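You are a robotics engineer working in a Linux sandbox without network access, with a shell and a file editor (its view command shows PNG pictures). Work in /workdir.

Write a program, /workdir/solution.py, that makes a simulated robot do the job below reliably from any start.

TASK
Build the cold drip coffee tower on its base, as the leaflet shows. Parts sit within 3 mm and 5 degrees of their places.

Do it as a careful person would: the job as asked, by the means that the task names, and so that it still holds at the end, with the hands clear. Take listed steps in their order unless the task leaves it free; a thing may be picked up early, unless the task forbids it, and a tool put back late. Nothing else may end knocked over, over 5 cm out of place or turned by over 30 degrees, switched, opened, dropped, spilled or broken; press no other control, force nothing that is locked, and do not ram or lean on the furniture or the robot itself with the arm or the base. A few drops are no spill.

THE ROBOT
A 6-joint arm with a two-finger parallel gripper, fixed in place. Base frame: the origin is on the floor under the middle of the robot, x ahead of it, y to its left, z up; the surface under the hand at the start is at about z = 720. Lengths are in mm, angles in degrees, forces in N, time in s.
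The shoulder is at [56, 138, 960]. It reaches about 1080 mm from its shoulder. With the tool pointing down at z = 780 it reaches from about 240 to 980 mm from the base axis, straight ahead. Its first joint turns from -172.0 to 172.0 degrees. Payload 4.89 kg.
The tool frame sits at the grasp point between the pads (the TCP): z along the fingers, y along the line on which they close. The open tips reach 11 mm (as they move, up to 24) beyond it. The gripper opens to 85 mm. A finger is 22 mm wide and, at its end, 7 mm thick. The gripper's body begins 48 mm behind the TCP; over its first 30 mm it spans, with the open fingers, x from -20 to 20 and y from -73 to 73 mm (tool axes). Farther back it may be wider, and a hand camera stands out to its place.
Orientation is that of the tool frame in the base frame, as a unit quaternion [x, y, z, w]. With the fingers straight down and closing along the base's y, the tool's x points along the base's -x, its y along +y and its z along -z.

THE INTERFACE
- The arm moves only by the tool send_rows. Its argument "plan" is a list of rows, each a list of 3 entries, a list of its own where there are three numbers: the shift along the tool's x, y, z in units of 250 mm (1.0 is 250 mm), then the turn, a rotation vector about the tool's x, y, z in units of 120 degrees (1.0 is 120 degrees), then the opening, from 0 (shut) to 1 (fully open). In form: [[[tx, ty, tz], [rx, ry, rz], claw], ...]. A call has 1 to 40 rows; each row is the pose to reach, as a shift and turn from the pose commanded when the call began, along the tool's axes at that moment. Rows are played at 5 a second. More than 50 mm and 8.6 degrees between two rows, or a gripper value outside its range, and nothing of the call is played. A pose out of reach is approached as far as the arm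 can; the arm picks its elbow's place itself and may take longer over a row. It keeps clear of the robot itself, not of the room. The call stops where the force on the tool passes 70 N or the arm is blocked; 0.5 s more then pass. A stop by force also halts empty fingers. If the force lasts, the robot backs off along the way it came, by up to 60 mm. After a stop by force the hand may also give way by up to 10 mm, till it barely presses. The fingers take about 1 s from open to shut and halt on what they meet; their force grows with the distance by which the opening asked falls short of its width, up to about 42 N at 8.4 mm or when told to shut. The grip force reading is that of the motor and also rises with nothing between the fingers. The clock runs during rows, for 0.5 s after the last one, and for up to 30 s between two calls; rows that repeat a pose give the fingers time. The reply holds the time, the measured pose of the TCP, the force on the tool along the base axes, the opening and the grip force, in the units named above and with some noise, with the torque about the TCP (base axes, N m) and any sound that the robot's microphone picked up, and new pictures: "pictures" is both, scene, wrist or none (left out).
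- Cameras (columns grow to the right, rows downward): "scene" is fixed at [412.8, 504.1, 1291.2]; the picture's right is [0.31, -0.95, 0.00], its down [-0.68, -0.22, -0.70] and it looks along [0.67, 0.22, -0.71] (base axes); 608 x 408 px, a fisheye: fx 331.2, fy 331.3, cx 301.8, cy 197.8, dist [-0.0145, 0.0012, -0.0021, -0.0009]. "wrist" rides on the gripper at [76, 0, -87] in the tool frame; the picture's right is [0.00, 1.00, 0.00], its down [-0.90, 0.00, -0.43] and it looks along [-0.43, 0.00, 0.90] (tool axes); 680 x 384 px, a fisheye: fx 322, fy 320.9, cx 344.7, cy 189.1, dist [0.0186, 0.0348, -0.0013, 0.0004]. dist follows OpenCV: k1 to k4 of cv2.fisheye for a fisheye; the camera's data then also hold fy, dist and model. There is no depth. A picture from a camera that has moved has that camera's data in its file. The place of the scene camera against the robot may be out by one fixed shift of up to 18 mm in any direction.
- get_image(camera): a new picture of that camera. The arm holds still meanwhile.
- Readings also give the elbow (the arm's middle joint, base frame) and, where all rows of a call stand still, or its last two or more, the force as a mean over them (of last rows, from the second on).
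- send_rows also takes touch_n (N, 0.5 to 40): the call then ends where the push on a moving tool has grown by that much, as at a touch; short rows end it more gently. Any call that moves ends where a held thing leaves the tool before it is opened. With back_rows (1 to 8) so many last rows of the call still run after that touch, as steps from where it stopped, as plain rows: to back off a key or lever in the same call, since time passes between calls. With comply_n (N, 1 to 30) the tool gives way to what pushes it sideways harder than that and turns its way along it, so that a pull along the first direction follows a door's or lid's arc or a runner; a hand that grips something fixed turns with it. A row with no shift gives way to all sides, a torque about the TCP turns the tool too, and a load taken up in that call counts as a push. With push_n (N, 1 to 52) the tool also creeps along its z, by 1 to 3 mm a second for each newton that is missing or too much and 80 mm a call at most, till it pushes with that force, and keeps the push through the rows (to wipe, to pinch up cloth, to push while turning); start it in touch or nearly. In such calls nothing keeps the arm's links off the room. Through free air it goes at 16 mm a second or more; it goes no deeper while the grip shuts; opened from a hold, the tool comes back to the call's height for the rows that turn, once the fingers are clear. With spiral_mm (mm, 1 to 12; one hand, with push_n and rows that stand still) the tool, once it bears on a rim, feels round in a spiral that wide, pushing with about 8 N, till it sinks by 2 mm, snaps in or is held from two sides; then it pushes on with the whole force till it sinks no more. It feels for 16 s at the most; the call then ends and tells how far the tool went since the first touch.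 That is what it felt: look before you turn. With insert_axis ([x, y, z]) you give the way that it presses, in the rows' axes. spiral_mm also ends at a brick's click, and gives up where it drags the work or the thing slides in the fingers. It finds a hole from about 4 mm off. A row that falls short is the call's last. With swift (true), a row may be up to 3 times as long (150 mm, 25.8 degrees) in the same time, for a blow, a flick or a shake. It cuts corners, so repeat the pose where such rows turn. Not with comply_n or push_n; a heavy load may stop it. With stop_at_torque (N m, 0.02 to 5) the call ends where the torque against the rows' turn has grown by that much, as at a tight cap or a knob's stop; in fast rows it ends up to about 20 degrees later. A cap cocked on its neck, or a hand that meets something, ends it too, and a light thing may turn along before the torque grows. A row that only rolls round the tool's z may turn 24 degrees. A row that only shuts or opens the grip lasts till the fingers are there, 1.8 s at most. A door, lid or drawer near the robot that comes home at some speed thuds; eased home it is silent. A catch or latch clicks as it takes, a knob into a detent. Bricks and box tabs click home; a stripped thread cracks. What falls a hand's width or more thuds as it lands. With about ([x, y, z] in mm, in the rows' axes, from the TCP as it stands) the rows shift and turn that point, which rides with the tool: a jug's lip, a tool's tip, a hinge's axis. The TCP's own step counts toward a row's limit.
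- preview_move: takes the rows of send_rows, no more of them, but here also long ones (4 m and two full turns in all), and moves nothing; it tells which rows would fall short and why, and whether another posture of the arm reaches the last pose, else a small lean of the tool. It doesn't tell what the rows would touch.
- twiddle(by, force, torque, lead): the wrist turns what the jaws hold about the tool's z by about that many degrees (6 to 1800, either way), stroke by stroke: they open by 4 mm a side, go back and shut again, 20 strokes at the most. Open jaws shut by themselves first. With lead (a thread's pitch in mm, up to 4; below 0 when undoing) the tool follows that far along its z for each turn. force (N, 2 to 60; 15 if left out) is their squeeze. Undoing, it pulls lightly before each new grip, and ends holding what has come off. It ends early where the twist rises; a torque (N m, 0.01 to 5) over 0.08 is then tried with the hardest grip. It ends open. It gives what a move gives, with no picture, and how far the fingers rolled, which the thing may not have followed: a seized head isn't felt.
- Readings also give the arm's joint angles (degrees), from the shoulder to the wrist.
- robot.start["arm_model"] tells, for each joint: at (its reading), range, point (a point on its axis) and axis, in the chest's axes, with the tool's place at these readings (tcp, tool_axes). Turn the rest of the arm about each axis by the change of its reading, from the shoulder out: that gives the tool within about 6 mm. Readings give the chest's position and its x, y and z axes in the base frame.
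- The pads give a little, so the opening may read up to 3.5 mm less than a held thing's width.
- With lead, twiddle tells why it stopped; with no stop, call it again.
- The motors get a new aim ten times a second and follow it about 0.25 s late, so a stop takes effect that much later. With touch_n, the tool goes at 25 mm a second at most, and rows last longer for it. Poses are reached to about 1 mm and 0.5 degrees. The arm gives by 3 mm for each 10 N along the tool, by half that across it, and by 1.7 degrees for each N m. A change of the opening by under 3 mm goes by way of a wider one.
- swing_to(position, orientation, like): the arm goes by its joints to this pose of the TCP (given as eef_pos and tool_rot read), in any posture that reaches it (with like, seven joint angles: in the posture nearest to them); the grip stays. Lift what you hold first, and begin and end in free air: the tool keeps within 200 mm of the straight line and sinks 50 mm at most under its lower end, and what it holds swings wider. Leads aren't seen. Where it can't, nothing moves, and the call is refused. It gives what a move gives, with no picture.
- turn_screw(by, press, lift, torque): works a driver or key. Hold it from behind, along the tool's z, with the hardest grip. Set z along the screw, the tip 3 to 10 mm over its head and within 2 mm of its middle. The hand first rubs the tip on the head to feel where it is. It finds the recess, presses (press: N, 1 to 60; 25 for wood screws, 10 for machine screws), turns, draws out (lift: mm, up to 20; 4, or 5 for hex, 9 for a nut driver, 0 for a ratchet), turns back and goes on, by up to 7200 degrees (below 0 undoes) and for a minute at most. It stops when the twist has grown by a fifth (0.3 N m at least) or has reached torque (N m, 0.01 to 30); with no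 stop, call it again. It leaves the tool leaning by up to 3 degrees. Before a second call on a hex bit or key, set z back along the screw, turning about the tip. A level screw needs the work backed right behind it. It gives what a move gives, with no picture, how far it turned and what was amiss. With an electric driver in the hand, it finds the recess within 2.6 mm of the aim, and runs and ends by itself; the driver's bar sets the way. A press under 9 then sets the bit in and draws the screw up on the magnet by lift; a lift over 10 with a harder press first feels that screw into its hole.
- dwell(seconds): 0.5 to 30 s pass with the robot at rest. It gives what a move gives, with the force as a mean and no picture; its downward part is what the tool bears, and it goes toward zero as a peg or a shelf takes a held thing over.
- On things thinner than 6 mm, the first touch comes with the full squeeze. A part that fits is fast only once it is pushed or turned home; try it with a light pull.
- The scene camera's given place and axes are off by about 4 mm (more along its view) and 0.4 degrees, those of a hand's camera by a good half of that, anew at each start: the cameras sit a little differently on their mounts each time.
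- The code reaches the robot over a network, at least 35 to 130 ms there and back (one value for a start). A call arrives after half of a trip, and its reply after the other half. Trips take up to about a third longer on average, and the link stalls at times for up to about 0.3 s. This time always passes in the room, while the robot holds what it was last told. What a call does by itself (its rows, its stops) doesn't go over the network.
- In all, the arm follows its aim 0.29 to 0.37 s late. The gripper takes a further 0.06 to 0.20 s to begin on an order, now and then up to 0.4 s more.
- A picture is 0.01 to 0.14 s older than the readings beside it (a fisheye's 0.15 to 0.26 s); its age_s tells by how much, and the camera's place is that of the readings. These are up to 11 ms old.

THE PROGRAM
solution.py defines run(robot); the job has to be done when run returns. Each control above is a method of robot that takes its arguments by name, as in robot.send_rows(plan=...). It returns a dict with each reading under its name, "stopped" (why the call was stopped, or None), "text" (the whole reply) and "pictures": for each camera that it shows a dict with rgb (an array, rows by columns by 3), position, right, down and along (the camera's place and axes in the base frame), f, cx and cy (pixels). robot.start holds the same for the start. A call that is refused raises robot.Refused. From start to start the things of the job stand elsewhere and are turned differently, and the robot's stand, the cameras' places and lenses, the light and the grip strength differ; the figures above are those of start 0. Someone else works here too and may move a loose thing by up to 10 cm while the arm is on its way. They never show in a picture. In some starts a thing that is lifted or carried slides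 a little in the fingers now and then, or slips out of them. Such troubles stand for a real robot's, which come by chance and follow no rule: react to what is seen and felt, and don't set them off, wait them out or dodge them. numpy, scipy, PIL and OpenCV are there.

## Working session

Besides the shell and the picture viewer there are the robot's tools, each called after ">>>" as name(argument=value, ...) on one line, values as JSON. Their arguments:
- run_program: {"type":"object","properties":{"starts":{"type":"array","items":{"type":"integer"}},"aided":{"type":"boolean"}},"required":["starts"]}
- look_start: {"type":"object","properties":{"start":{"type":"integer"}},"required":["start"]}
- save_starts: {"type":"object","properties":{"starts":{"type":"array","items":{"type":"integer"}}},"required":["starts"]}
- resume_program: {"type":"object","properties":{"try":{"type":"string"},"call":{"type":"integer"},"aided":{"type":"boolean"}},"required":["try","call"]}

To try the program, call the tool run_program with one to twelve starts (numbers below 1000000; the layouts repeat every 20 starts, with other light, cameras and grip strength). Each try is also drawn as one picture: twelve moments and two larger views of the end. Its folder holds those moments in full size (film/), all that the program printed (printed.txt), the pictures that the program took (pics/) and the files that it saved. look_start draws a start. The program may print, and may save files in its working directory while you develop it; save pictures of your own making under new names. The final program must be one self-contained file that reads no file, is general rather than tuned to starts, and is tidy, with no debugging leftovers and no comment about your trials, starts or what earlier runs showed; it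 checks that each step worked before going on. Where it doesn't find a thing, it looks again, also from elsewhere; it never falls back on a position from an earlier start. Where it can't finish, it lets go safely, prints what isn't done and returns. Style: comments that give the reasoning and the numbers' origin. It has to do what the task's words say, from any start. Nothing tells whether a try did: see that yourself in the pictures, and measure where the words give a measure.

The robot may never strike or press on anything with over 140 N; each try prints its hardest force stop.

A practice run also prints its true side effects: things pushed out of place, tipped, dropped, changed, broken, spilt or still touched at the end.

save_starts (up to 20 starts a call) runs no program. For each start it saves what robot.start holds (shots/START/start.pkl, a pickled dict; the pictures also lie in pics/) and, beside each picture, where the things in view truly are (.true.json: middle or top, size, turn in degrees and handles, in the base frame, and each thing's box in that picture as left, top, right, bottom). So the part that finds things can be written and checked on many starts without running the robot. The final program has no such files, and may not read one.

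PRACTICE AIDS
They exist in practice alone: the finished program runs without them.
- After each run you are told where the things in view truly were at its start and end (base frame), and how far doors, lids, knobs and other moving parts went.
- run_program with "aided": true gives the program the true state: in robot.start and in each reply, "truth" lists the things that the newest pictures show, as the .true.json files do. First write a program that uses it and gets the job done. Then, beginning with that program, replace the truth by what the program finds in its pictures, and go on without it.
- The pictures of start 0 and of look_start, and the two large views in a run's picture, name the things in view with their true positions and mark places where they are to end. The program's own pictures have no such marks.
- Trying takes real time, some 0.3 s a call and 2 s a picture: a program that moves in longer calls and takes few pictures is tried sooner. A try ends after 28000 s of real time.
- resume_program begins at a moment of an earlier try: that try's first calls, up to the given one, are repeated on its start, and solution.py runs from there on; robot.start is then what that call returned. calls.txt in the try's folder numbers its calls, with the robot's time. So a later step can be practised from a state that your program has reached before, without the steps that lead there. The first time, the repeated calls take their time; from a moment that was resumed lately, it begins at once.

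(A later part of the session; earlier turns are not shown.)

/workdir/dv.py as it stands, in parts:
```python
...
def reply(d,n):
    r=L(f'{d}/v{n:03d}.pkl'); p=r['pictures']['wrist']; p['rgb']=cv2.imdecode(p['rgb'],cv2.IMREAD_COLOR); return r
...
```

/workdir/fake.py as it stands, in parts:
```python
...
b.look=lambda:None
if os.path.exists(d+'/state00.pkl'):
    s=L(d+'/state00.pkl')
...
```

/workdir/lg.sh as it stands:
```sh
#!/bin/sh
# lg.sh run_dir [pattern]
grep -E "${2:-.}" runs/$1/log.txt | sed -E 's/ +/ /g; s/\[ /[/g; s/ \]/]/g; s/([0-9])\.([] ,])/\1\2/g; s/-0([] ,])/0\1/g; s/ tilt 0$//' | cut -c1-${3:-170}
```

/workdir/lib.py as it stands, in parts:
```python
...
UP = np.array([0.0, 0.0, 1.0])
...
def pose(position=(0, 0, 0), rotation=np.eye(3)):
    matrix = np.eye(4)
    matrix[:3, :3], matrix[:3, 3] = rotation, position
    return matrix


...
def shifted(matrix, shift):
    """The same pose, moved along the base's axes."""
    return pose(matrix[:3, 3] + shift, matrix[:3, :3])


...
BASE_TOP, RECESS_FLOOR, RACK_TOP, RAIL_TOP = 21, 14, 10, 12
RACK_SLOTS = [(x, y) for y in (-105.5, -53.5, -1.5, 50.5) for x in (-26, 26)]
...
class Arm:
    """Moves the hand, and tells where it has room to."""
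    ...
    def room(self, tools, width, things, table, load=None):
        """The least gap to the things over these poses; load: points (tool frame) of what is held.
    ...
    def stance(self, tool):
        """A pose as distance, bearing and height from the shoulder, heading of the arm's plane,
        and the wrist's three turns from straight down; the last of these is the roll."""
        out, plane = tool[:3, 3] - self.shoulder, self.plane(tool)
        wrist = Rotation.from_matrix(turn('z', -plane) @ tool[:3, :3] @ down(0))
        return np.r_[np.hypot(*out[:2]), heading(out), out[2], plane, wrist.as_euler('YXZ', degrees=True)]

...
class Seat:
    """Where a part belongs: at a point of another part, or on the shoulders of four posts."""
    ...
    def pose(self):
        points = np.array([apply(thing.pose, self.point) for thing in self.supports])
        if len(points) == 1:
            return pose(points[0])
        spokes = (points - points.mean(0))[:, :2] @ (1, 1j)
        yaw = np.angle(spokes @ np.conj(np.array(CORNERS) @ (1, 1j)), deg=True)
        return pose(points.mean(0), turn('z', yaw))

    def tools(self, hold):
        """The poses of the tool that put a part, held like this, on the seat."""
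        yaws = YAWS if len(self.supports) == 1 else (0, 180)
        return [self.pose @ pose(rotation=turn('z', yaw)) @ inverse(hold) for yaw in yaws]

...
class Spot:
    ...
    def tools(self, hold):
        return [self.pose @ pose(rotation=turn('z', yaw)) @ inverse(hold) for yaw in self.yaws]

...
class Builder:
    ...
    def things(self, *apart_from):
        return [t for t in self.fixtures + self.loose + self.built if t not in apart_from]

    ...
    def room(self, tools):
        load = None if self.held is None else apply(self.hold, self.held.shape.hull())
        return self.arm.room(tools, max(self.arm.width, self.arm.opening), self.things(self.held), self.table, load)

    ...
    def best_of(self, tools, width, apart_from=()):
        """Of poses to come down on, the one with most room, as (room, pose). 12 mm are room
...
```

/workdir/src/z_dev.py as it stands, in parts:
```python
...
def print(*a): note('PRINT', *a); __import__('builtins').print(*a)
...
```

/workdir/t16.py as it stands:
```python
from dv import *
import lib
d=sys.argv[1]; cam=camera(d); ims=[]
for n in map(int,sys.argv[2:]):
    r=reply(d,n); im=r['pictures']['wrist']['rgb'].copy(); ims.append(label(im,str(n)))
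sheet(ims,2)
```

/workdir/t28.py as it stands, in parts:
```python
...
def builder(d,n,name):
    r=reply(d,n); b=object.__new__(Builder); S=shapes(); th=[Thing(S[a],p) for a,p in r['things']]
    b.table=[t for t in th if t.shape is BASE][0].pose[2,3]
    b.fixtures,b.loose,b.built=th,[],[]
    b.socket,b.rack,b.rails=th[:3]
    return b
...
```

View /workdir/v/a.png

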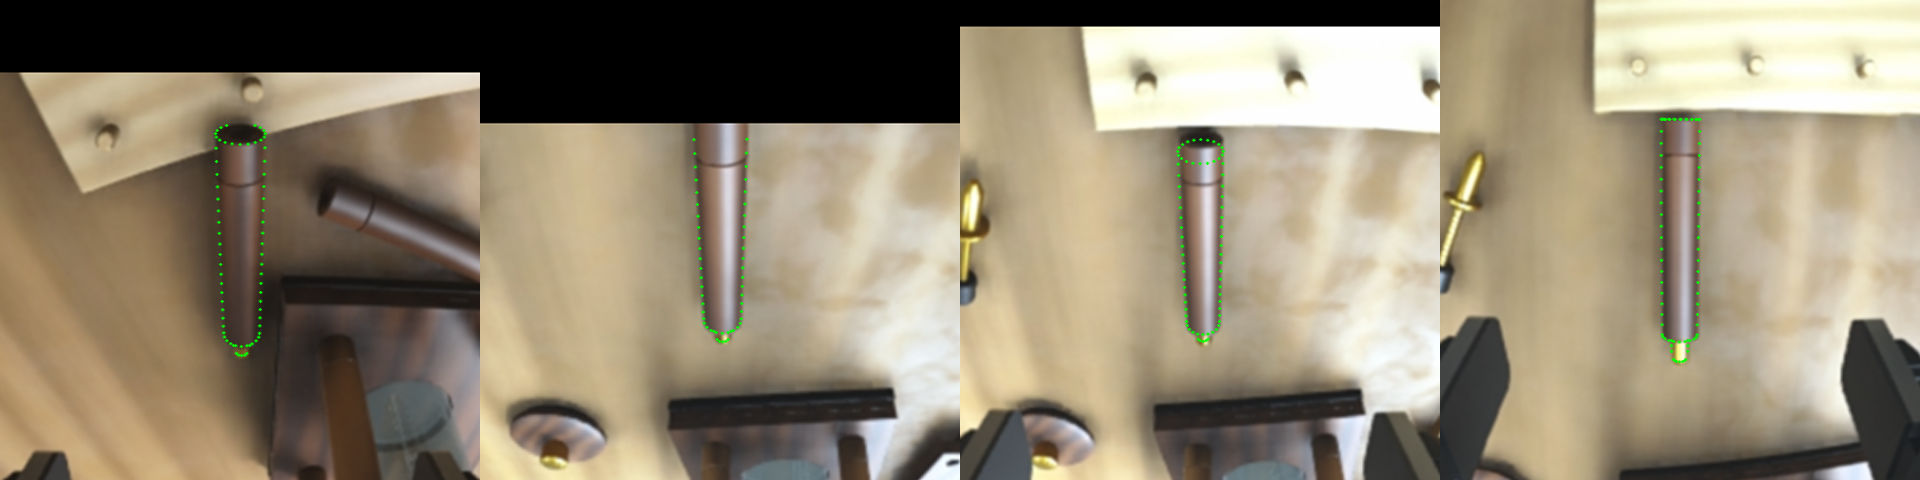

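```bash
cd /workdir; ./lg.sh 017_start83 . 175 | grep -n 'INJECT' | tail -3; ./lg.sh 017_start83 . 175 | grep -v 'PRINT' | awk '/INJECT/{n=0; delete a} {a[n++]=$0} END{for(i=0;i<n&&i<75;i++) print a[i]}'
```

```text
30:[78 v20] INJECT catch glass [711.5 -67.1 883.9] 70.20
65:[159 v40] INJECT pale post [622.6 377.2 908.6] 30.80
90:[219 v56] INJECT pale post [510.1 404.5 913.3] 30.90
[219 v56] INJECT pale post [510.1 404.5 913.3] 30.90
[219 v56] SETBACK pale post it slipped out of the fingers
[226 v58] RELOCATE rack 0.66 [0.1 -0.2 0 0 0 0]
[226 v58] fit pale post 2 0.68 moved [-0.4 0.1 0] [0.1 0.1 0] ERR [0 -0.7 0]
[226 v58] take pale post [508.7 404.3 730] yaw,pitch [0 0.3] open 33 room 14.62
[229 v59] fit pale post 1 0.71 moved [0.2 0.3 0] [-0.1 0 0] ERR [0.2 -0.3 0]
[231 v60] fit pale post 1 0.71 moved [0 0.1 0] [0 0 0] ERR [0.1 -0.2 0]
[231 v60] fit pale post 2 0.76 moved [0 0 0] [0 0 0] ERR [0.2 -0.3 0]
[234 v60] grip 16.80 24.30 miss [-0.8 -0.8 0.5] F [0.3, -0.4, 0.8]
[235 v60] put 14.87 [15 0]
[238 v61] hold 0.63 [-0.5 0.3 0 0.5 0.1 0] w 16.80 ERR [0.5 0.8 -0.6] tilt 1
[238 v61] fit base 1 0.74 moved [0 0.1 0] [0 0 0] ERR [-0.4 -0.1 0.5]
[241 v62] hold 0.67 [-0.1 0 0.1 0 0 0] w 16.80 ERR [0.7 0.2 -0.7]
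[243 v62] down 3 [0 0] short -0.49 at [0.9 0.1] F [0.2, 0.9, 0.6] True
[250 v64] inspect pale post 0.72 [0.2 0.3 0 0 0 0] k0.72 m0.73 ERR [0.4 0.5 0]
[250 v64] STEP 4 pale post t 562.90
[250 v64] take pale post [435.8 330.3 730] yaw,pitch [0 0] open 33 room 14.62
[253 v65] fit pale post 1 0.69 moved [-0.1 0.4 0] [-0.1 0.1 0] ERR [-0.2 -0.2 0]
[255 v66] fit pale post 1 0.71 moved [0.2 0.1 0] [0 0.1 0] ERR [0.2 0 0]
[255 v66] fit pale post 2 0.75 moved [-0.1 -0.1 0] [0 0 0] ERR [0 -0.1 0]
[258 v66] grip 16.80 23.60 miss [-0.2 0.5 0.3] F [0.5, 0.1, 0.7]
[259 v66] put 22.16 [15 0]
[262 v67] hold 0.72 [0 0.1 0 -0.3 0.1 0] w 16.80 ERR [0.1 0.1 0.4]
[262 v67] fit base 1 0.68 moved [0.1 -0.2 0] [0 0 0.3] ERR [-0.3 -0.3 0.5]
[265 v68] hold 0.73 [0.2 0.1 0.1 0 0 0] w 16.80 ERR [0.6 0.8 0]
[267 v68] down 3 [0 0] short -0.05 at [-0.1 0] F [0.5, 0.0, 0.5] True
[274 v70] inspect pale post 0.68 [-0.1 -0.2 0 0 0.2 0] k0.68 m0.67 ERR [-0.3 -0.3 0]
[274 v70] STEP 5 pale post t 605.60
[274 v70] SETBACK pale post the hand has no room to take it there
[275 v70] take dark post [546.1 367.2 730] yaw,pitch [30 0] open 33 room 27.92
[278 v71] fit dark post 1 0.65 moved [0.1 0.8 0] [0 0.1 0] ERR [0.3 0 0.5]
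[280 v72] fit dark post 1 0.70 moved [0 0.1 0] [0 0 0] ERR [0.2 0.1 0.5]
[280 v72] fit dark post 2 0.73 moved [0 -0.1 0] [0 0 0] ERR [0.3 0.1 0.5]
[283 v72] grip 16.90 23.80 miss [-0.7 -0.5 -0.2] F [0.0, 0.3, -0.5]
[284 v72] put 83.26 [15 0]
[287 v73] hold 0.74 [-0.3 0.2 0 0.3 0.5 0] w 16.90 ERR [1.1 -0.1 -0.3]
[289 v73] down 3 [0 0] short -0.21 at [0.6 0.6] F [-0.2, -0.8, 0.7] True
[292 v73] take pale post [576.2 383.5 739.5] yaw,pitch [152.7 20] open 25 room 1.39
[295 v74] spot pale post 0.42 [576.1 382.8 740.3] tilt 98.72 ERR [-0.6 -0.3 -0.2] tilt 97
[297 v75] fit pale post 1 0.65 moved [1 0.6 1.1] [0.6 1.2 -0.3] ERR [0.1 0 -0.3] tilt 97
[297 v75] fit pale post 2 0.68 moved [-0.3 0.1 -1] [-0.3 -0.6 0.1] ERR [-0.1 0.2 -0.6] tilt 97
[300 v75] grip 16.90 24.20 miss [0.5 0.3 -0.5] F [0.5, 0.2, -0.5]
[301 v75] put 22.48 [107.7 27.8]
[304 v76] hold 0.70 [-0.1 -0.1 -1.1 -0.3 -0.1 0] w 16.90 ERR [-0.4 0.2 -0.3] tilt 90
[306 v76] down 3 [0 0] short 6.38 at [0.6 0.1] F [-0.2, -0.2, 0.6] True
[309 v76] down 3 [-0.8 0] short 6.48 at [-0.3 0.5] F [-0.2, 0.3, 0.1] True
[312 v76] down 3 [-0.4 -0.8] short 6.48 at [-0.1 -0.7] F [-0.2, -0.1, 0.5] True
[314 v76] put 21.95 [107.9 28]
[317 v77] hold 0.69 [0.2 0 -0.2 -0.1 -0.2 0] w 16.90 ERR [-0.3 -0.2 -0.1] tilt 90
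[319 v77] down 3 [0 0] short 6.88 at [0.5 0.4] F [1.1, 0.3, 0.5] True
[322 v77] down 3 [-0.4 -0.4] short 6.88 at [0.4 -0.3] F [-0.9, 0.3, 0.1] True
[325 v77] down 3 [-1.2 0] short 6.58 at [-1 -0.6] F [-0.4, -0.1, 0.2] True
[328 v77] down 3 [-0.8 1.2] short 6.48 at [-0.6 0.6] F [0.5, 0.0, 0.4] True
[331 v77] down 3 [0.8 -1.6] short 6.78 at [0.5 -2.6] F [-0.3, 0.5, 0.3] True
[334 v77] down 3 [0.8 1.6] short 6.78 at [0.6 1.8] F [-0.3, 0.1, 0.4] True
[336 v77] put 21.19 [107.9 28.2]
[339 v78] hold 0.69 [0 0 -0.1 0 0 0] w 16.90 ERR [-0.5 0.3 0.2] tilt 90
[341 v78] down 3 [0 0] short 6.85 at [0 0] F [0.2, -0.4, -0.2] True
[344 v78] down 3 [-0.4 0.4] short 6.85 at [0.1 1.2] F [0.7, -0.5, 0.1] True
[347 v78] down 3 [-0.4 -0.8] short 6.85 at [0.2 -1.8] F [0.0, -0.5, -0.5] True
[350 v78] down 3 [-1.2 0] short 6.75 at [-0.8 0] F [-0.4, 0.2, 1.2] True
[353 v78] down 3 [1.6 0] short 6.75 at [1.4 0.3] F [0.7, 0.7, -0.1] True
[356 v78] down 3 [-1.6 -0.8] short 6.85 at [-0.8 -0.6] F [0.1, 0.2, 0.7] True
[359 v78] down 3 [-1.6 1.2] short 6.85 at [-1.9 0.9] F [-0.5, 0.5, 0.7] True
[362 v78] down 3 [1.6 -1.2] short 6.95 at [1.7 -1.3] F [0.5, -0.5, 0.5] True
[365 v78] down 3 [0.8 2] short 6.75 at [1 2.6] F [0.0, -0.4, 0.9] True
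[367 v78] SETBACK pale post it does not go in
[367 v78] put 1.67 [152.9 18.9]
[370 v79] hold 0.66 [0.3 -0.1 0.3 -0.3 -0.8 0] w 16.90 ERR [0.3 -0.1 -0.9] tilt 99
[372 v79] down 3 [0 0] short 0.30 at [0.4 0.6] F [0.8, 0.1, -0.8] True
[375 v79] take pale post [576.7 383.5 740.5] yaw,pitch [152.8 20] open 25 room 1.68
[378 v80] spot pale post 0.41 [576.4 384.3 737.9] tilt 96.61 ERR [-0.1 0 -0.6] tilt 97
[380 v81] fit pale post 1 0.66 moved [-0.4 -0.5 0.6] [0 0 0.2] ERR [-0.4 -0.3 0.1] tilt 97
[380 v81] fit pale post 2 0.68 moved [0.1 0 0] [0.1 0.2 0] ERR [-0.3 -0.3 0] tilt 97
[383 v81] grip 16.70 23.80 miss [-0.3 0 -1] F [0.6, -0.9, 0.2]
```

```bash
cd /workdir; ./lg.sh 017_start83 'SETBACK|put|take' 140 | tail -n +22 | uniq -f2 -c | head -14; echo; ./lg.sh 017_start87 'INJ|SETBACK|spot|guesses|FAILED|take |put|STEP|STOP|SOUND|short [1-9]' 165 | awk '/STEP 9/{f=1} f' | cut -d' ' -f2- | head -90
```

```text
      1 [284 v72] put 83.26 [15 0]
      1 [292 v73] take pale post [576.2 383.5 739.5] yaw,pitch [152.7 20] open 25 room 1.39
      1 [301 v75] put 22.48 [107.7 27.8]
      1 [314 v76] put 21.95 [107.9 28]
      1 [336 v77] put 21.19 [107.9 28.2]
      1 [367 v78] SETBACK pale post it does not go in
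      1 [367 v78] put 1.67 [152.9 18.9]
      1 [375 v79] take pale post [576.7 383.5 740.5] yaw,pitch [152.8 20] open 25 room 1.68
      1 [384 v81] put 18.87 [107.8 29.3]
      1 [397 v82] put 17.90 [107.8 29.6]
      1 [419 v83] put 17.06 [107.9 29.8]
      1 [450 v84] SETBACK pale post it does not go in
      1 [450 v84] put -1.55 [153.3 23]
      1 [450 v84] SETBACK pale post the hand has no room to set it down

v157] STEP 9 dark post t 1482.50
v157] take dark post [322.2 411.5 730] yaw,pitch [40.3 0] open 33 room 26.86
v159] INJECT dark post [321.1 408.2 931.6] 31.70
v159] SETBACK dark post it slipped out of the fingers
v164] guesses None [(0.74, [336.0, 404.0, 787.0]), (0.7, [336.0, 405.0, 785.0]), (0.54, [340.0, 401.0, 786.0])] TRUE [336.0, 404.0, 786.0] tilt 18 yaw -49.0
v167] spot dark post 0.78 [320.6 411.7 732.8] tilt 17.64 ERR [0 0.3 0.6] tilt 18
v167] take dark post [320.6 411.7 732.8] yaw,pitch [34.6 8.6] open 33 room 26.86
v169] put 26.20 [15 0]
v173] STEP 10 dark post t 1650.80
v173] take dark post [263.2 325.4 730] yaw,pitch [40.3 0] open 33 room 20.68
v175] put 20.71 [30 0]
v175] INJECT dark post [356 395.6 962.1] 30.80
v175] SETBACK dark post it slipped out of the fingers
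v180] guesses None [(0.67, [303.0, 361.0, 787.0]), (0.66, [305.0, 361.0, 786.0]), (0.6, [301.0, 361.0, 787.0])] TRUE [305.0, 361.0, 786.0] tilt 0 yaw -59.0
v183] spot dark post 0.77 [304.7 361.3 730] tilt 0.00 ERR [-0.3 0.3 0.5]
v183] take dark post [304.7 361.3 730] yaw,pitch [45 0] open 33 room 16.89
v185] put 20.48 [30 0]
v189] STEP 11 dark post t 1820.40
v189] take dark post [250 397.8 730] yaw,pitch [40.2 0] open 33 room 25.57
v191] put 26.07 [15 0]
v191] INJECT dark post [320.8 407.2 955.5] 30.50
v191] SETBACK dark post it slipped out of the fingers
v196] guesses None [(0.65, [269.0, 401.0, 786.0]), (0.52, [272.0, 400.0, 788.0]), (0.49, [265.0, 402.0, 787.0])] TRUE [269.0, 401.0, 786.0] tilt 0 yaw -59.0
v199] spot dark post 0.76 [269.2 401 730] tilt 0.00 ERR [0.2 0 0.5]
v199] take dark post [269.2 401 730] yaw,pitch [45 0] open 33 room 25.57
v201] put 24.19 [15 0]
v205] STEP 12 dark post t 1995.40
v205] take dark post [283.4 503.6 728] yaw,pitch [-158.9 45] open 33 room 7.59
v206] spot dark post 0.32 [283.3 503.5 727.3] tilt 90.82 ERR [0.5 0.2 -1.5] tilt 90
v206] SETBACK dark post it is not where it was
v209] guesses None [(0.45, [230.0, 483.0, 728.0]), (0.35, [100.0, 689.0, 787.0]), (0.31, [231.0, 483.0, 727.0])] TRUE [230.0, 483.0, 728.0] tilt 90 yaw 111.0 [4
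v212] spot dark post 0.51 [283.1 503.5 728] tilt 90.35 ERR [0.4 0.2 -0.3] tilt 90
v212] take dark post [283.1 503.5 728] yaw,pitch [-158.9 45] open 33 room 7.75
v213] spot dark post 0.36 [283.2 503.5 728.8] tilt 91.96 ERR [0.5 0.1 -1.1] tilt 90
v213] SETBACK dark post it is not where it was
v216] guesses None [(0.44, [231.0, 483.0, 727.0]), (0.43, [231.0, 483.0, 728.0]), (0.28, [231.0, 483.0, 727.0])] TRUE [230.0, 483.0, 728.0] tilt 90 yaw 111.0 [4
v219] spot dark post 0.54 [283.4 503.6 727.6] tilt 89.98 ERR [0.7 0.2 -0.4] tilt 90
v219] take dark post [283.4 503.6 727.6] yaw,pitch [-158.8 45] open 33 room 7.57
v220] spot dark post 0.32 [283.3 503.7 727.8] tilt 91.17 ERR [0.6 0.4 -1.3] tilt 90
v220] SETBACK dark post it is not where it was
v223] guesses None [(0.47, [231.0, 483.0, 727.0]), (0.46, [231.0, 483.0, 727.0]), (0.45, [231.0, 483.0, 728.0])] TRUE [230.0, 483.0, 728.0] tilt 90 yaw 111.0 [4
v226] spot dark post 0.53 [283.5 503.6 727.3] tilt 89.86 ERR [0.8 0.2 -0.6] tilt 90
v226] take dark post [283.5 503.6 727.3] yaw,pitch [-158.9 45] open 33 room 7.52
v227] spot dark post 0.29 [283.5 503.9 726.7] tilt 90.62 ERR [0.8 0.4 -1.9] tilt 90
v227] SETBACK dark post it is not where it was
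v230] guesses None [(0.45, [231.0, 483.0, 727.0]), (0.43, [230.0, 483.0, 729.0]), (0.43, [231.0, 483.0, 728.0])] TRUE [230.0, 483.0, 728.0] tilt 90 yaw 111.0 [4
v233] spot dark post 0.55 [283.2 503.6 728.4] tilt 89.90 ERR [0.5 0.2 0.5] tilt 90
v233] take dark post [283.2 503.6 728.4] yaw,pitch [-158.9 45] open 33 room 7.75
v234] spot dark post 0.34 [284.3 503.9 726.4] tilt 91.88 ERR [1.7 0.4 -3.5] tilt 90
v234] SETBACK dark post it is not where it was
v237] guesses None [(0.48, [231.0, 483.0, 727.0]), (0.47, [231.0, 483.0, 728.0]), (0.45, [231.0, 483.0, 728.0])] TRUE [230.0, 483.0, 728.0] tilt 90 yaw 111.0 [4
v240] spot dark post 0.53 [283.3 503.5 728.2] tilt 90.24 ERR [0.6 0.1 -0.1] tilt 90
v240] take dark post [283.3 503.5 728.2] yaw,pitch [-158.9 45] open 33 room 7.59
v241] spot dark post 0.32 [284.1 503.7 725.6] tilt 89.91 ERR [1.4 0.4 -2.3] tilt 90
v241] SETBACK dark post it is not where it was
v244] guesses None [(0.45, [230.0, 483.0, 728.0]), (0.44, [230.0, 483.0, 728.0]), (0.32, [230.0, 483.0, 727.0])] TRUE [230.0, 483.0, 728.0] tilt 90 yaw 111.0 [4
v247] spot dark post 0.52 [283.2 503.5 728.2] tilt 89.97 ERR [0.5 0.1 0.2] tilt 90
v247] take dark post [283.2 503.5 728.2] yaw,pitch [-158.9 45] open 33 room 7.65
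v248] spot dark post 0.31 [284.3 503.8 726.2] tilt 91.83 ERR [1.6 0.4 -3.6] tilt 90
v248] SETBACK dark post it is not where it was
v251] guesses None [(0.45, [231.0, 483.0, 727.0]), (0.44, [231.0, 483.0, 727.0]), (0.3, [231.0, 482.0, 738.0])] TRUE [230.0, 483.0, 728.0] tilt 90 yaw 111.0 [4
v254] spot dark post 0.51 [283.3 503.6 728.4] tilt 89.95 ERR [0.6 0.2 0.4] tilt 90
v254] take dark post [283.3 503.6 728.4] yaw,pitch [-158.9 45] open 33 room 7.68
v255] spot dark post 0.46 [283.2 503.5 727.4] tilt 89.26 ERR [0.4 0.2 0.1] tilt 90
v256] INJECT dark post [194 466.9 819.9] 31.10
v256] SETBACK dark post it slipped out of the fingers
v259] guesses None [(0.47, [229.0, 482.0, 727.0]), (0.47, [229.0, 482.0, 727.0]), (0.46, [229.0, 482.0, 727.0])] TRUE [229.0, 482.0, 729.0] tilt 90 yaw 112.0
v262] spot dark post 0.55 [281.8 503 727.9] tilt 89.76 ERR [0.4 -0.2 -0.8] tilt 90
v262] take dark post [281.8 503 727.9] yaw,pitch [-158 45] open 33 room 7.37
v263] spot dark post 0.45 [281.3 502.8 728.9] tilt 89.77 ERR [-0.1 -0.4 0.2] tilt 90
v264] put 66.44 [15 -44.8]
v265] SETBACK dark post the arm has no free way
v265] put 3.35 [-158.4 47.5]
v266] down 3 [0 0] short 14.03 at [-0.1 0.2] F [-0.3, -0.4, 0.9] True
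v266] down 3 [0.4 -0.4] short 14.03 at [0 -0.8] F [-0.5, -0.6, -0.5] True
v266] down 3 [0.8 0.8] short 13.93 at [0 0.8] F [0.1, 0.5, 1.4] True
v266] put 3.24 [-158.4 47.2]
v267] down 3 [0 0] short 14.37 at [-0.7 -0.9] F [-0.7, 0.1, 1.1] True
v267] down 3 [0.4 0.4] short 15.37 at [0.3 2] F [-0.2, -0.2, 1.3] True
v267] down 3 [0.4 0] short 14.97 at [0.3 0.7] F [0.1, 0.8, 0.5] True
v267] down 3 [0.8 -0.4] short 14.57 at [0.3 -0.7] F [-0.9, -0.4, -0.1] True
v267] down 3 [-1.2 0.8] short 13.87 at [-0.7 -0.2] F [0.1, 0.0, 1.1] True
v267] down 3 [1.6 0] short 14.37 at [1.6 -0.2] F [0.4, -0.8, 0.1] True
v267] put 2.57 [-157.9 32.5]
v268] down 3 [0 0] short 13.95 at [0.5 1.2] F [-0.2, 0.2, 0.3] True
v268] down 3 [0 -0.4] short 13.25 at [-0.5 -0.8] F [0.0, 0.1, -0.7] True
v268] down 3 [0.4 0] short 13.45 at [0.1 -0.7] F [0.0, -0.6, 0.3] True
v268] down 3 [-0.8 0.8] short 13.15 at [-0.6 0.8] F [-0.2, 0.0, 0.4] True
v268] down 3 [1.6 -0.4] short 13.05 at [1.1 0.2] F [0.2, -0.3, 0.9] True
v268] down 3 [-2 0] short 12.05 at [-1.5 1.9] F [-0.4, -0.4, 0.2] True
```

```bash
cd /workdir; ./lg.sh 017_start87 . 230 | grep -A12 'v263\] spot' | cut -c1-260; ./lg.sh 017_start87 'PREVIEW|no free' 330 | head; ./lg.sh 017_start87 'pump' ; ls runs/017_start87 | grep -v pkl | head -20; python3 t16.py runs/017_start87 261 263 265 266
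```

```text
[1045 v263] spot dark post 0.45 [281.3 502.8 728.9] tilt 89.77 ERR [-0.1 -0.4 0.2] tilt 90
[1047 v264] fit dark post 1 0.54 moved [0.4 -0.1 -0.6] [0.7 -1.8 0] ERR [0.3 -0.4 -2.3] tilt 90
[1047 v264] fit dark post 2 0.52 moved [-0.1 0 0.1] [-0.1 0.4 0] ERR [0.2 -0.4 -1.8] tilt 90
[1050 v264] grip 17.00 26.40 miss [-0.9 -0.9 0.7] F [-0.6, 0.5, 0.9]
[1051 v264] put 66.44 [15 -44.8]
[1055 v265] hold 0.74 [0.4 0.2 0.4 0.5 -0.9 0] w 17.00 ERR [1.4 0.1 -0.8] tilt 1
[1055 v265] fit rack 1 0.73 moved [-1 -0.3 0] [0 0 0.2] 
[1055 v265] PRINT dark post: the arm has no free way; trying again
[1055 v265] SETBACK dark post the arm has no free way
[1055 v265] put 3.35 [-158.4 47.5]
[1059 v266] hold 0.68 [-0.2 0 -0.2 -0.1 0.2 0] w 17.00 ERR [0.4 -0.1 -0.8] tilt 91
[1061 v266] down 3 [0 0] short 14.03 at [-0.1 0.2] F [-0.3, -0.4, 0.9] True
[1064 v266] down 3 [0.4 -0.4] short 14.03 at [0 -0.8] F [-0.5, -0.6, -0.5] True
[470 v117] PRINT pale post: the arm has no free way; trying again
[470 v117] SETBACK pale post the arm has no free way
[1055 v265] PRINT dark post: the arm has no free way; trying again
[1055 v265] SETBACK dark post the arm has no free way
[53 v16] pump 0.64 [-98.6 17.5]
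[53 v16] pump 0.59 [-83.9 100.8]
[53 v16] pump 0.58 [-68.6 184.3]
[53 v16] pump 0.34 [201.3 -40.5]
calls.txt
film
film.png
log.txt
pics
printed.txt
solution.py
```

View /workdir/v/a.png

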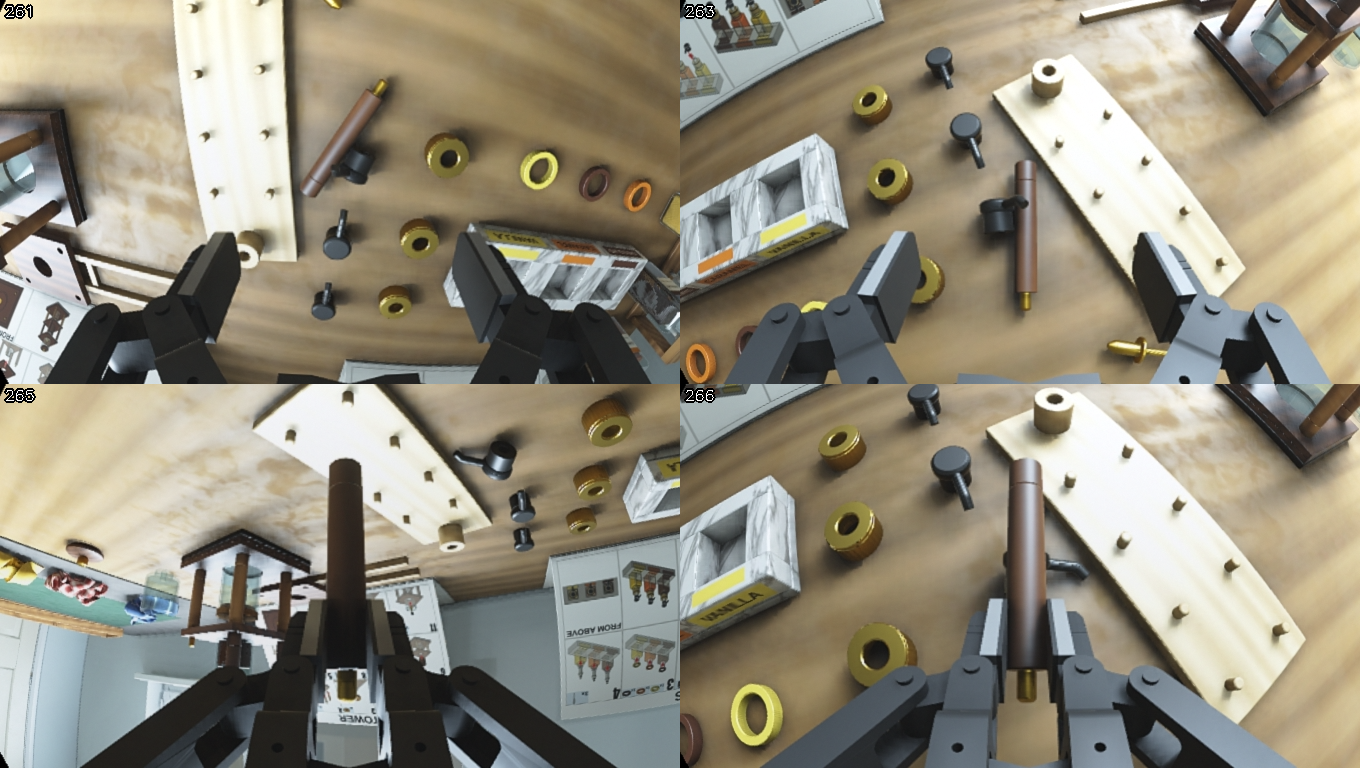

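```bash
cd /workdir; cat > t45.py <<'E'
from t28 import *
for d,n,name in (('runs/017_start87',265,'dark post'),('runs/017_start87',117,'pale post')):
    r=reply(d,n); b=builder(d,n,''); st=L(d+'/state00.pkl')
    class R: start=st['start']
    b.arm=Arm(R); b.arm.reply=r; b.arm.aim=b.arm.tool; b.arm.opening=0
    tool=b.arm.tool; hold=r['held'][1]
    b.held=min((t for t in b.things() if t.shape.name==name),key=lambda t:np.linalg.norm(t.pose[:3,3]-(tool@hold)[:3,3])); b.hold=hold; b.width=17
    print(tool[:3,3],b.arm.stance(tool),b.room([tool]))
    for slot in RACK_SLOTS:
        seat=Seat([b.rack],(*slot,RACK_TOP))
        gap,goal=b.best_of(seat.tools(hold),24,[b.held,b.rack])
        g=shifted(goal,(seat.entry+22)*UP)
        path=b.arm.path([tool,g],40)
        print(slot,round(gap),goal[:3,3],b.arm.stance(goal).round(),round(b.room([g]),1),[round(max(b.room([p]),-99)) for p in path])
E
python3 t45.py;  ./lg.sh 017_start87 . 230 | grep -B8 -A6 'v117\] PRINT' | cut -c1-160
```

```text
[202.5 350.4 884.3] [378.01  67.89 -75.6   68.24 -30.47 -34.28 -43.72] 45.23382944636245
(-26, -105.5) 66 [202.32 350.75 825.16] [ 378.   68. -135.   68.  -31.  -34.  -44.] 22.4 [22]
(26, -105.5) 91 [244.45 325.85 825.16] [ 374.   60. -135.   63.  -24.  -39.  -55.] 22.4 [39, 28, 22]
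(-26, -53.5) 85 [233.74 389.12 825.16] [ 426.   66. -135.   59.  -41.  -20.  -22.] 22.4 [39, 28, 22]
(26, -53.5) 80 [274.68 363.9  825.16] [ 422.   59. -135.   57.  -37.  -28.  -32.] 22.4 [40, 29, 22]
(-26, -1.5) 71 [266.23 428.11 825.16] [ 475.   64. -135.   50.  -45.   -3.   -3.] 22.4 [44, 41, 35, 30, 28, 23, 22]
(26, -1.5) 82 [308.98 398.51 825.16] [ 470.   58. -135.   39.  -45.    4.    4.] 22.4 [44, 41, 36, 33, 30, 23, 22]
(-26, 50.5) 71 [295.84 470.86 825.16] [ 526.   63. -135.   50.  -45.   -4.   -4.] 22.4 [44, 41, 35, 30, 27, 23, 22]
(26, 50.5) 66 [338.59 441.26 825.16] [ 522.   58. -135.   42.  -45.    2.    2.] 22.4 [44, 41, 35, 33, 29, 23, 22]
[185.2 418.3 872.4] [436.39  73.35 -87.5   75.27 -26.59 -37.87 -51.19] 37.42904201240057
(-26, -105.5) 25 [203.35 351.   814.33] [ 379.   68. -146.   68.  -31.  -35.  -43.] 22.4 [26, 25, 22]
(26, -105.5) 4 [245.52 325.98 814.33] [ 375.   60. -146.   63.  -24.  -39.  -55.] -0.0 [26, 7, 18, -5, 0]
(-26, -53.5) 4 [234.67 389.54 814.33] [ 427.   66. -146.   59.  -41.  -20.  -21.] 0.0 [30, 12, -7, 0]
(26, -53.5) 13 [305.08 356.33 814.33] [ 432.   55. -146.   15.   27.   38.  129.] 22.4 [37, 36, 34, 32, 29, 27, 25, 24, 20, 16, 12, 7, 4, 2, 0, 2, 4, 3, 0, 0, 2, 2, 4, 7, 10, 14, 18, 22, 21, 21, 22, 22, 22, 22]
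(-26, -1.5) 17 [264.23 449.88 814.33] [ 494.   66. -146.   70.    9.  -44. -103.] 22.4 [36, 33, 26, 20, 18, 19, 23, 23, 22]
(26, -1.5) 4 [317.68 394.56 814.33] [ 471.   57. -146.   22.  -31.   35.   43.] 0.0 [36, 34, 29, 22, 13, 4, -3, -7, 1, 12, 3, -1, -7, -2, 0]
(-26, 50.5) 23 [291.44 483.88 814.33] [ 536.   64. -146.   67.  -21.  -41.  -59.] 22.4 [33, 30, 33, 24, 22]
(26, 50.5) 17 [336.57 463.09 814.33] [ 539.   59. -146.   63.    3.  -45.  -94.] 22.4 [35, 28, 22, 22, 31, 21, 20, 23, 22]
[459 v115] spot pale post 0.68 [137.5 248.6 729.2] tilt 91.63 ERR [0.4 0.8 -1.3] tilt 90
[461 v115] MISS 4.34
[463 v116] fit pale post 1 0.64 moved [-0.3 -0.3 -1] [-0.1 -0.4 0.2] ERR [0.2 0.7 -2] tilt 90
[463 v116] fit pale post 2 0.70 moved [0.1 0.1 0.3] [-0.1 -0.3 0] ERR [0.4 0.8 -1.4] tilt 90
[466 v116] grip 16.60 26.50 miss [0 -1.2 0.2] F [0.5, 0.3, 0.8]
[467 v116] put 25.37 [15 -45]
[470 v117] hold 0.74 [0.1 0.2 0.8 0.5 -0.7 0] w 16.60 ERR [1.9 0.2 -0.4] tilt 1
[470 v117] fit rack 1 0.75 moved [-0.4 -0.3 0] [0 0 0.1] 
[470 v117] PRINT pale post: the arm has no free way; trying again
[470 v117] SETBACK pale post the arm has no free way
[470 v117] put 26.24 [-15.5 46.7]
[473 v118] follow pale post k0.57 m0.61 [-1.9 0.1 1.4 -0.2 2 0] kept [-0.4 0 0.2 -0.1 0.4 0]
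[473 v118] hold 0.57 [-0.4 0 0.2 -0.1 0.4 0] w 16.60 ERR [0 0.2 -2.1] tilt 90
[475 v118] down 3 [0 0] short -0.90 at [-0.3 -0.9] F [0.6, -0.6, 1.7] True
[478 v118] take pale post [137.3 248.4 728.5] yaw,pitch [-15.1 45] open 33 room 25.12
```

```bash
cd /workdir; cp -r src src_v5; cat ed.py; sed -n 1,14p src/a_head.py; grep -n 'def \|^class ' src/b_parts.py; grep -n 'links(' src/*.py
```

```text
class Ed:
    def __init__(s,p): s.p=p; s.s=open(p).read()
    def rep(s,a,b):
        assert s.s.count(a)>=1,a
        s.s=s.s.replace(a,b); return s
    def sub(s,a,b,new):
        i=s.s.index(a); j=s.s.index(b,i); s.s=s.s[:i]+new+s.s[j:]; return s
    def save(s): open(s.p,'w').write(s.s)
"""Build the cold drip tower, in the leaflet's order, with the wrist camera and touch.

Lengths are in mm and angles in degrees. A pose is a 4x4 matrix in the base frame.
A part's own frame has its origin in the middle of its foot and z up its axis.
"""
from collections import namedtuple
from contextlib import suppress
from itertools import dropwhile, product

import cv2
import numpy as np
from scipy.fft import fft2, ifft2
from scipy.spatial.transform import Rotation

5:def black(image):
10:def brassy(image):
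15:def golden(image):
22:class Shape:
25:    def __init__(self, name, clear=False, marks=()):
32:    def trace(self, points, tangents):
37:    def line(self, start, end, count):
41:    def ring(self, radius, z, x=0, y=0):
47:    def fill(self, bottom, top, radius=0, half=(0, 0), x=0, y=0):
51:    def rod(self, radius, bottom, top, x=0, y=0):
56:    def pin(self, bottom, top, x=0, y=0):
60:    def board(self, half, bottom, top):
66:    def edges(self, eye):
83:    def girth(self):
87:    def height(self):
90:    def middle(self):
93:    def hull(self):
100:    def beside(self, flat):
105:    def distance(self, points):
112:    def hides(self, eye, points, grow):
123:class Thing:
126:    def __init__(self, shape, place):
129:    def middle(self):
132:    def hull(self):
135:    def distance(self, points):
138:    def hides(self, eye, points):
src/d_arm.py:45:    def links(self, tool):
src/d_arm.py:70:            links = self.links(tool)
src/e_task.py:238:        return next((t for t in options if self.arm.links(t) is not None), tool)
src/e_task.py:257:            return list(dropwhile(lambda t: self.arm.links(t) is None, self.arm.path([start, *way], 40))) or way
```

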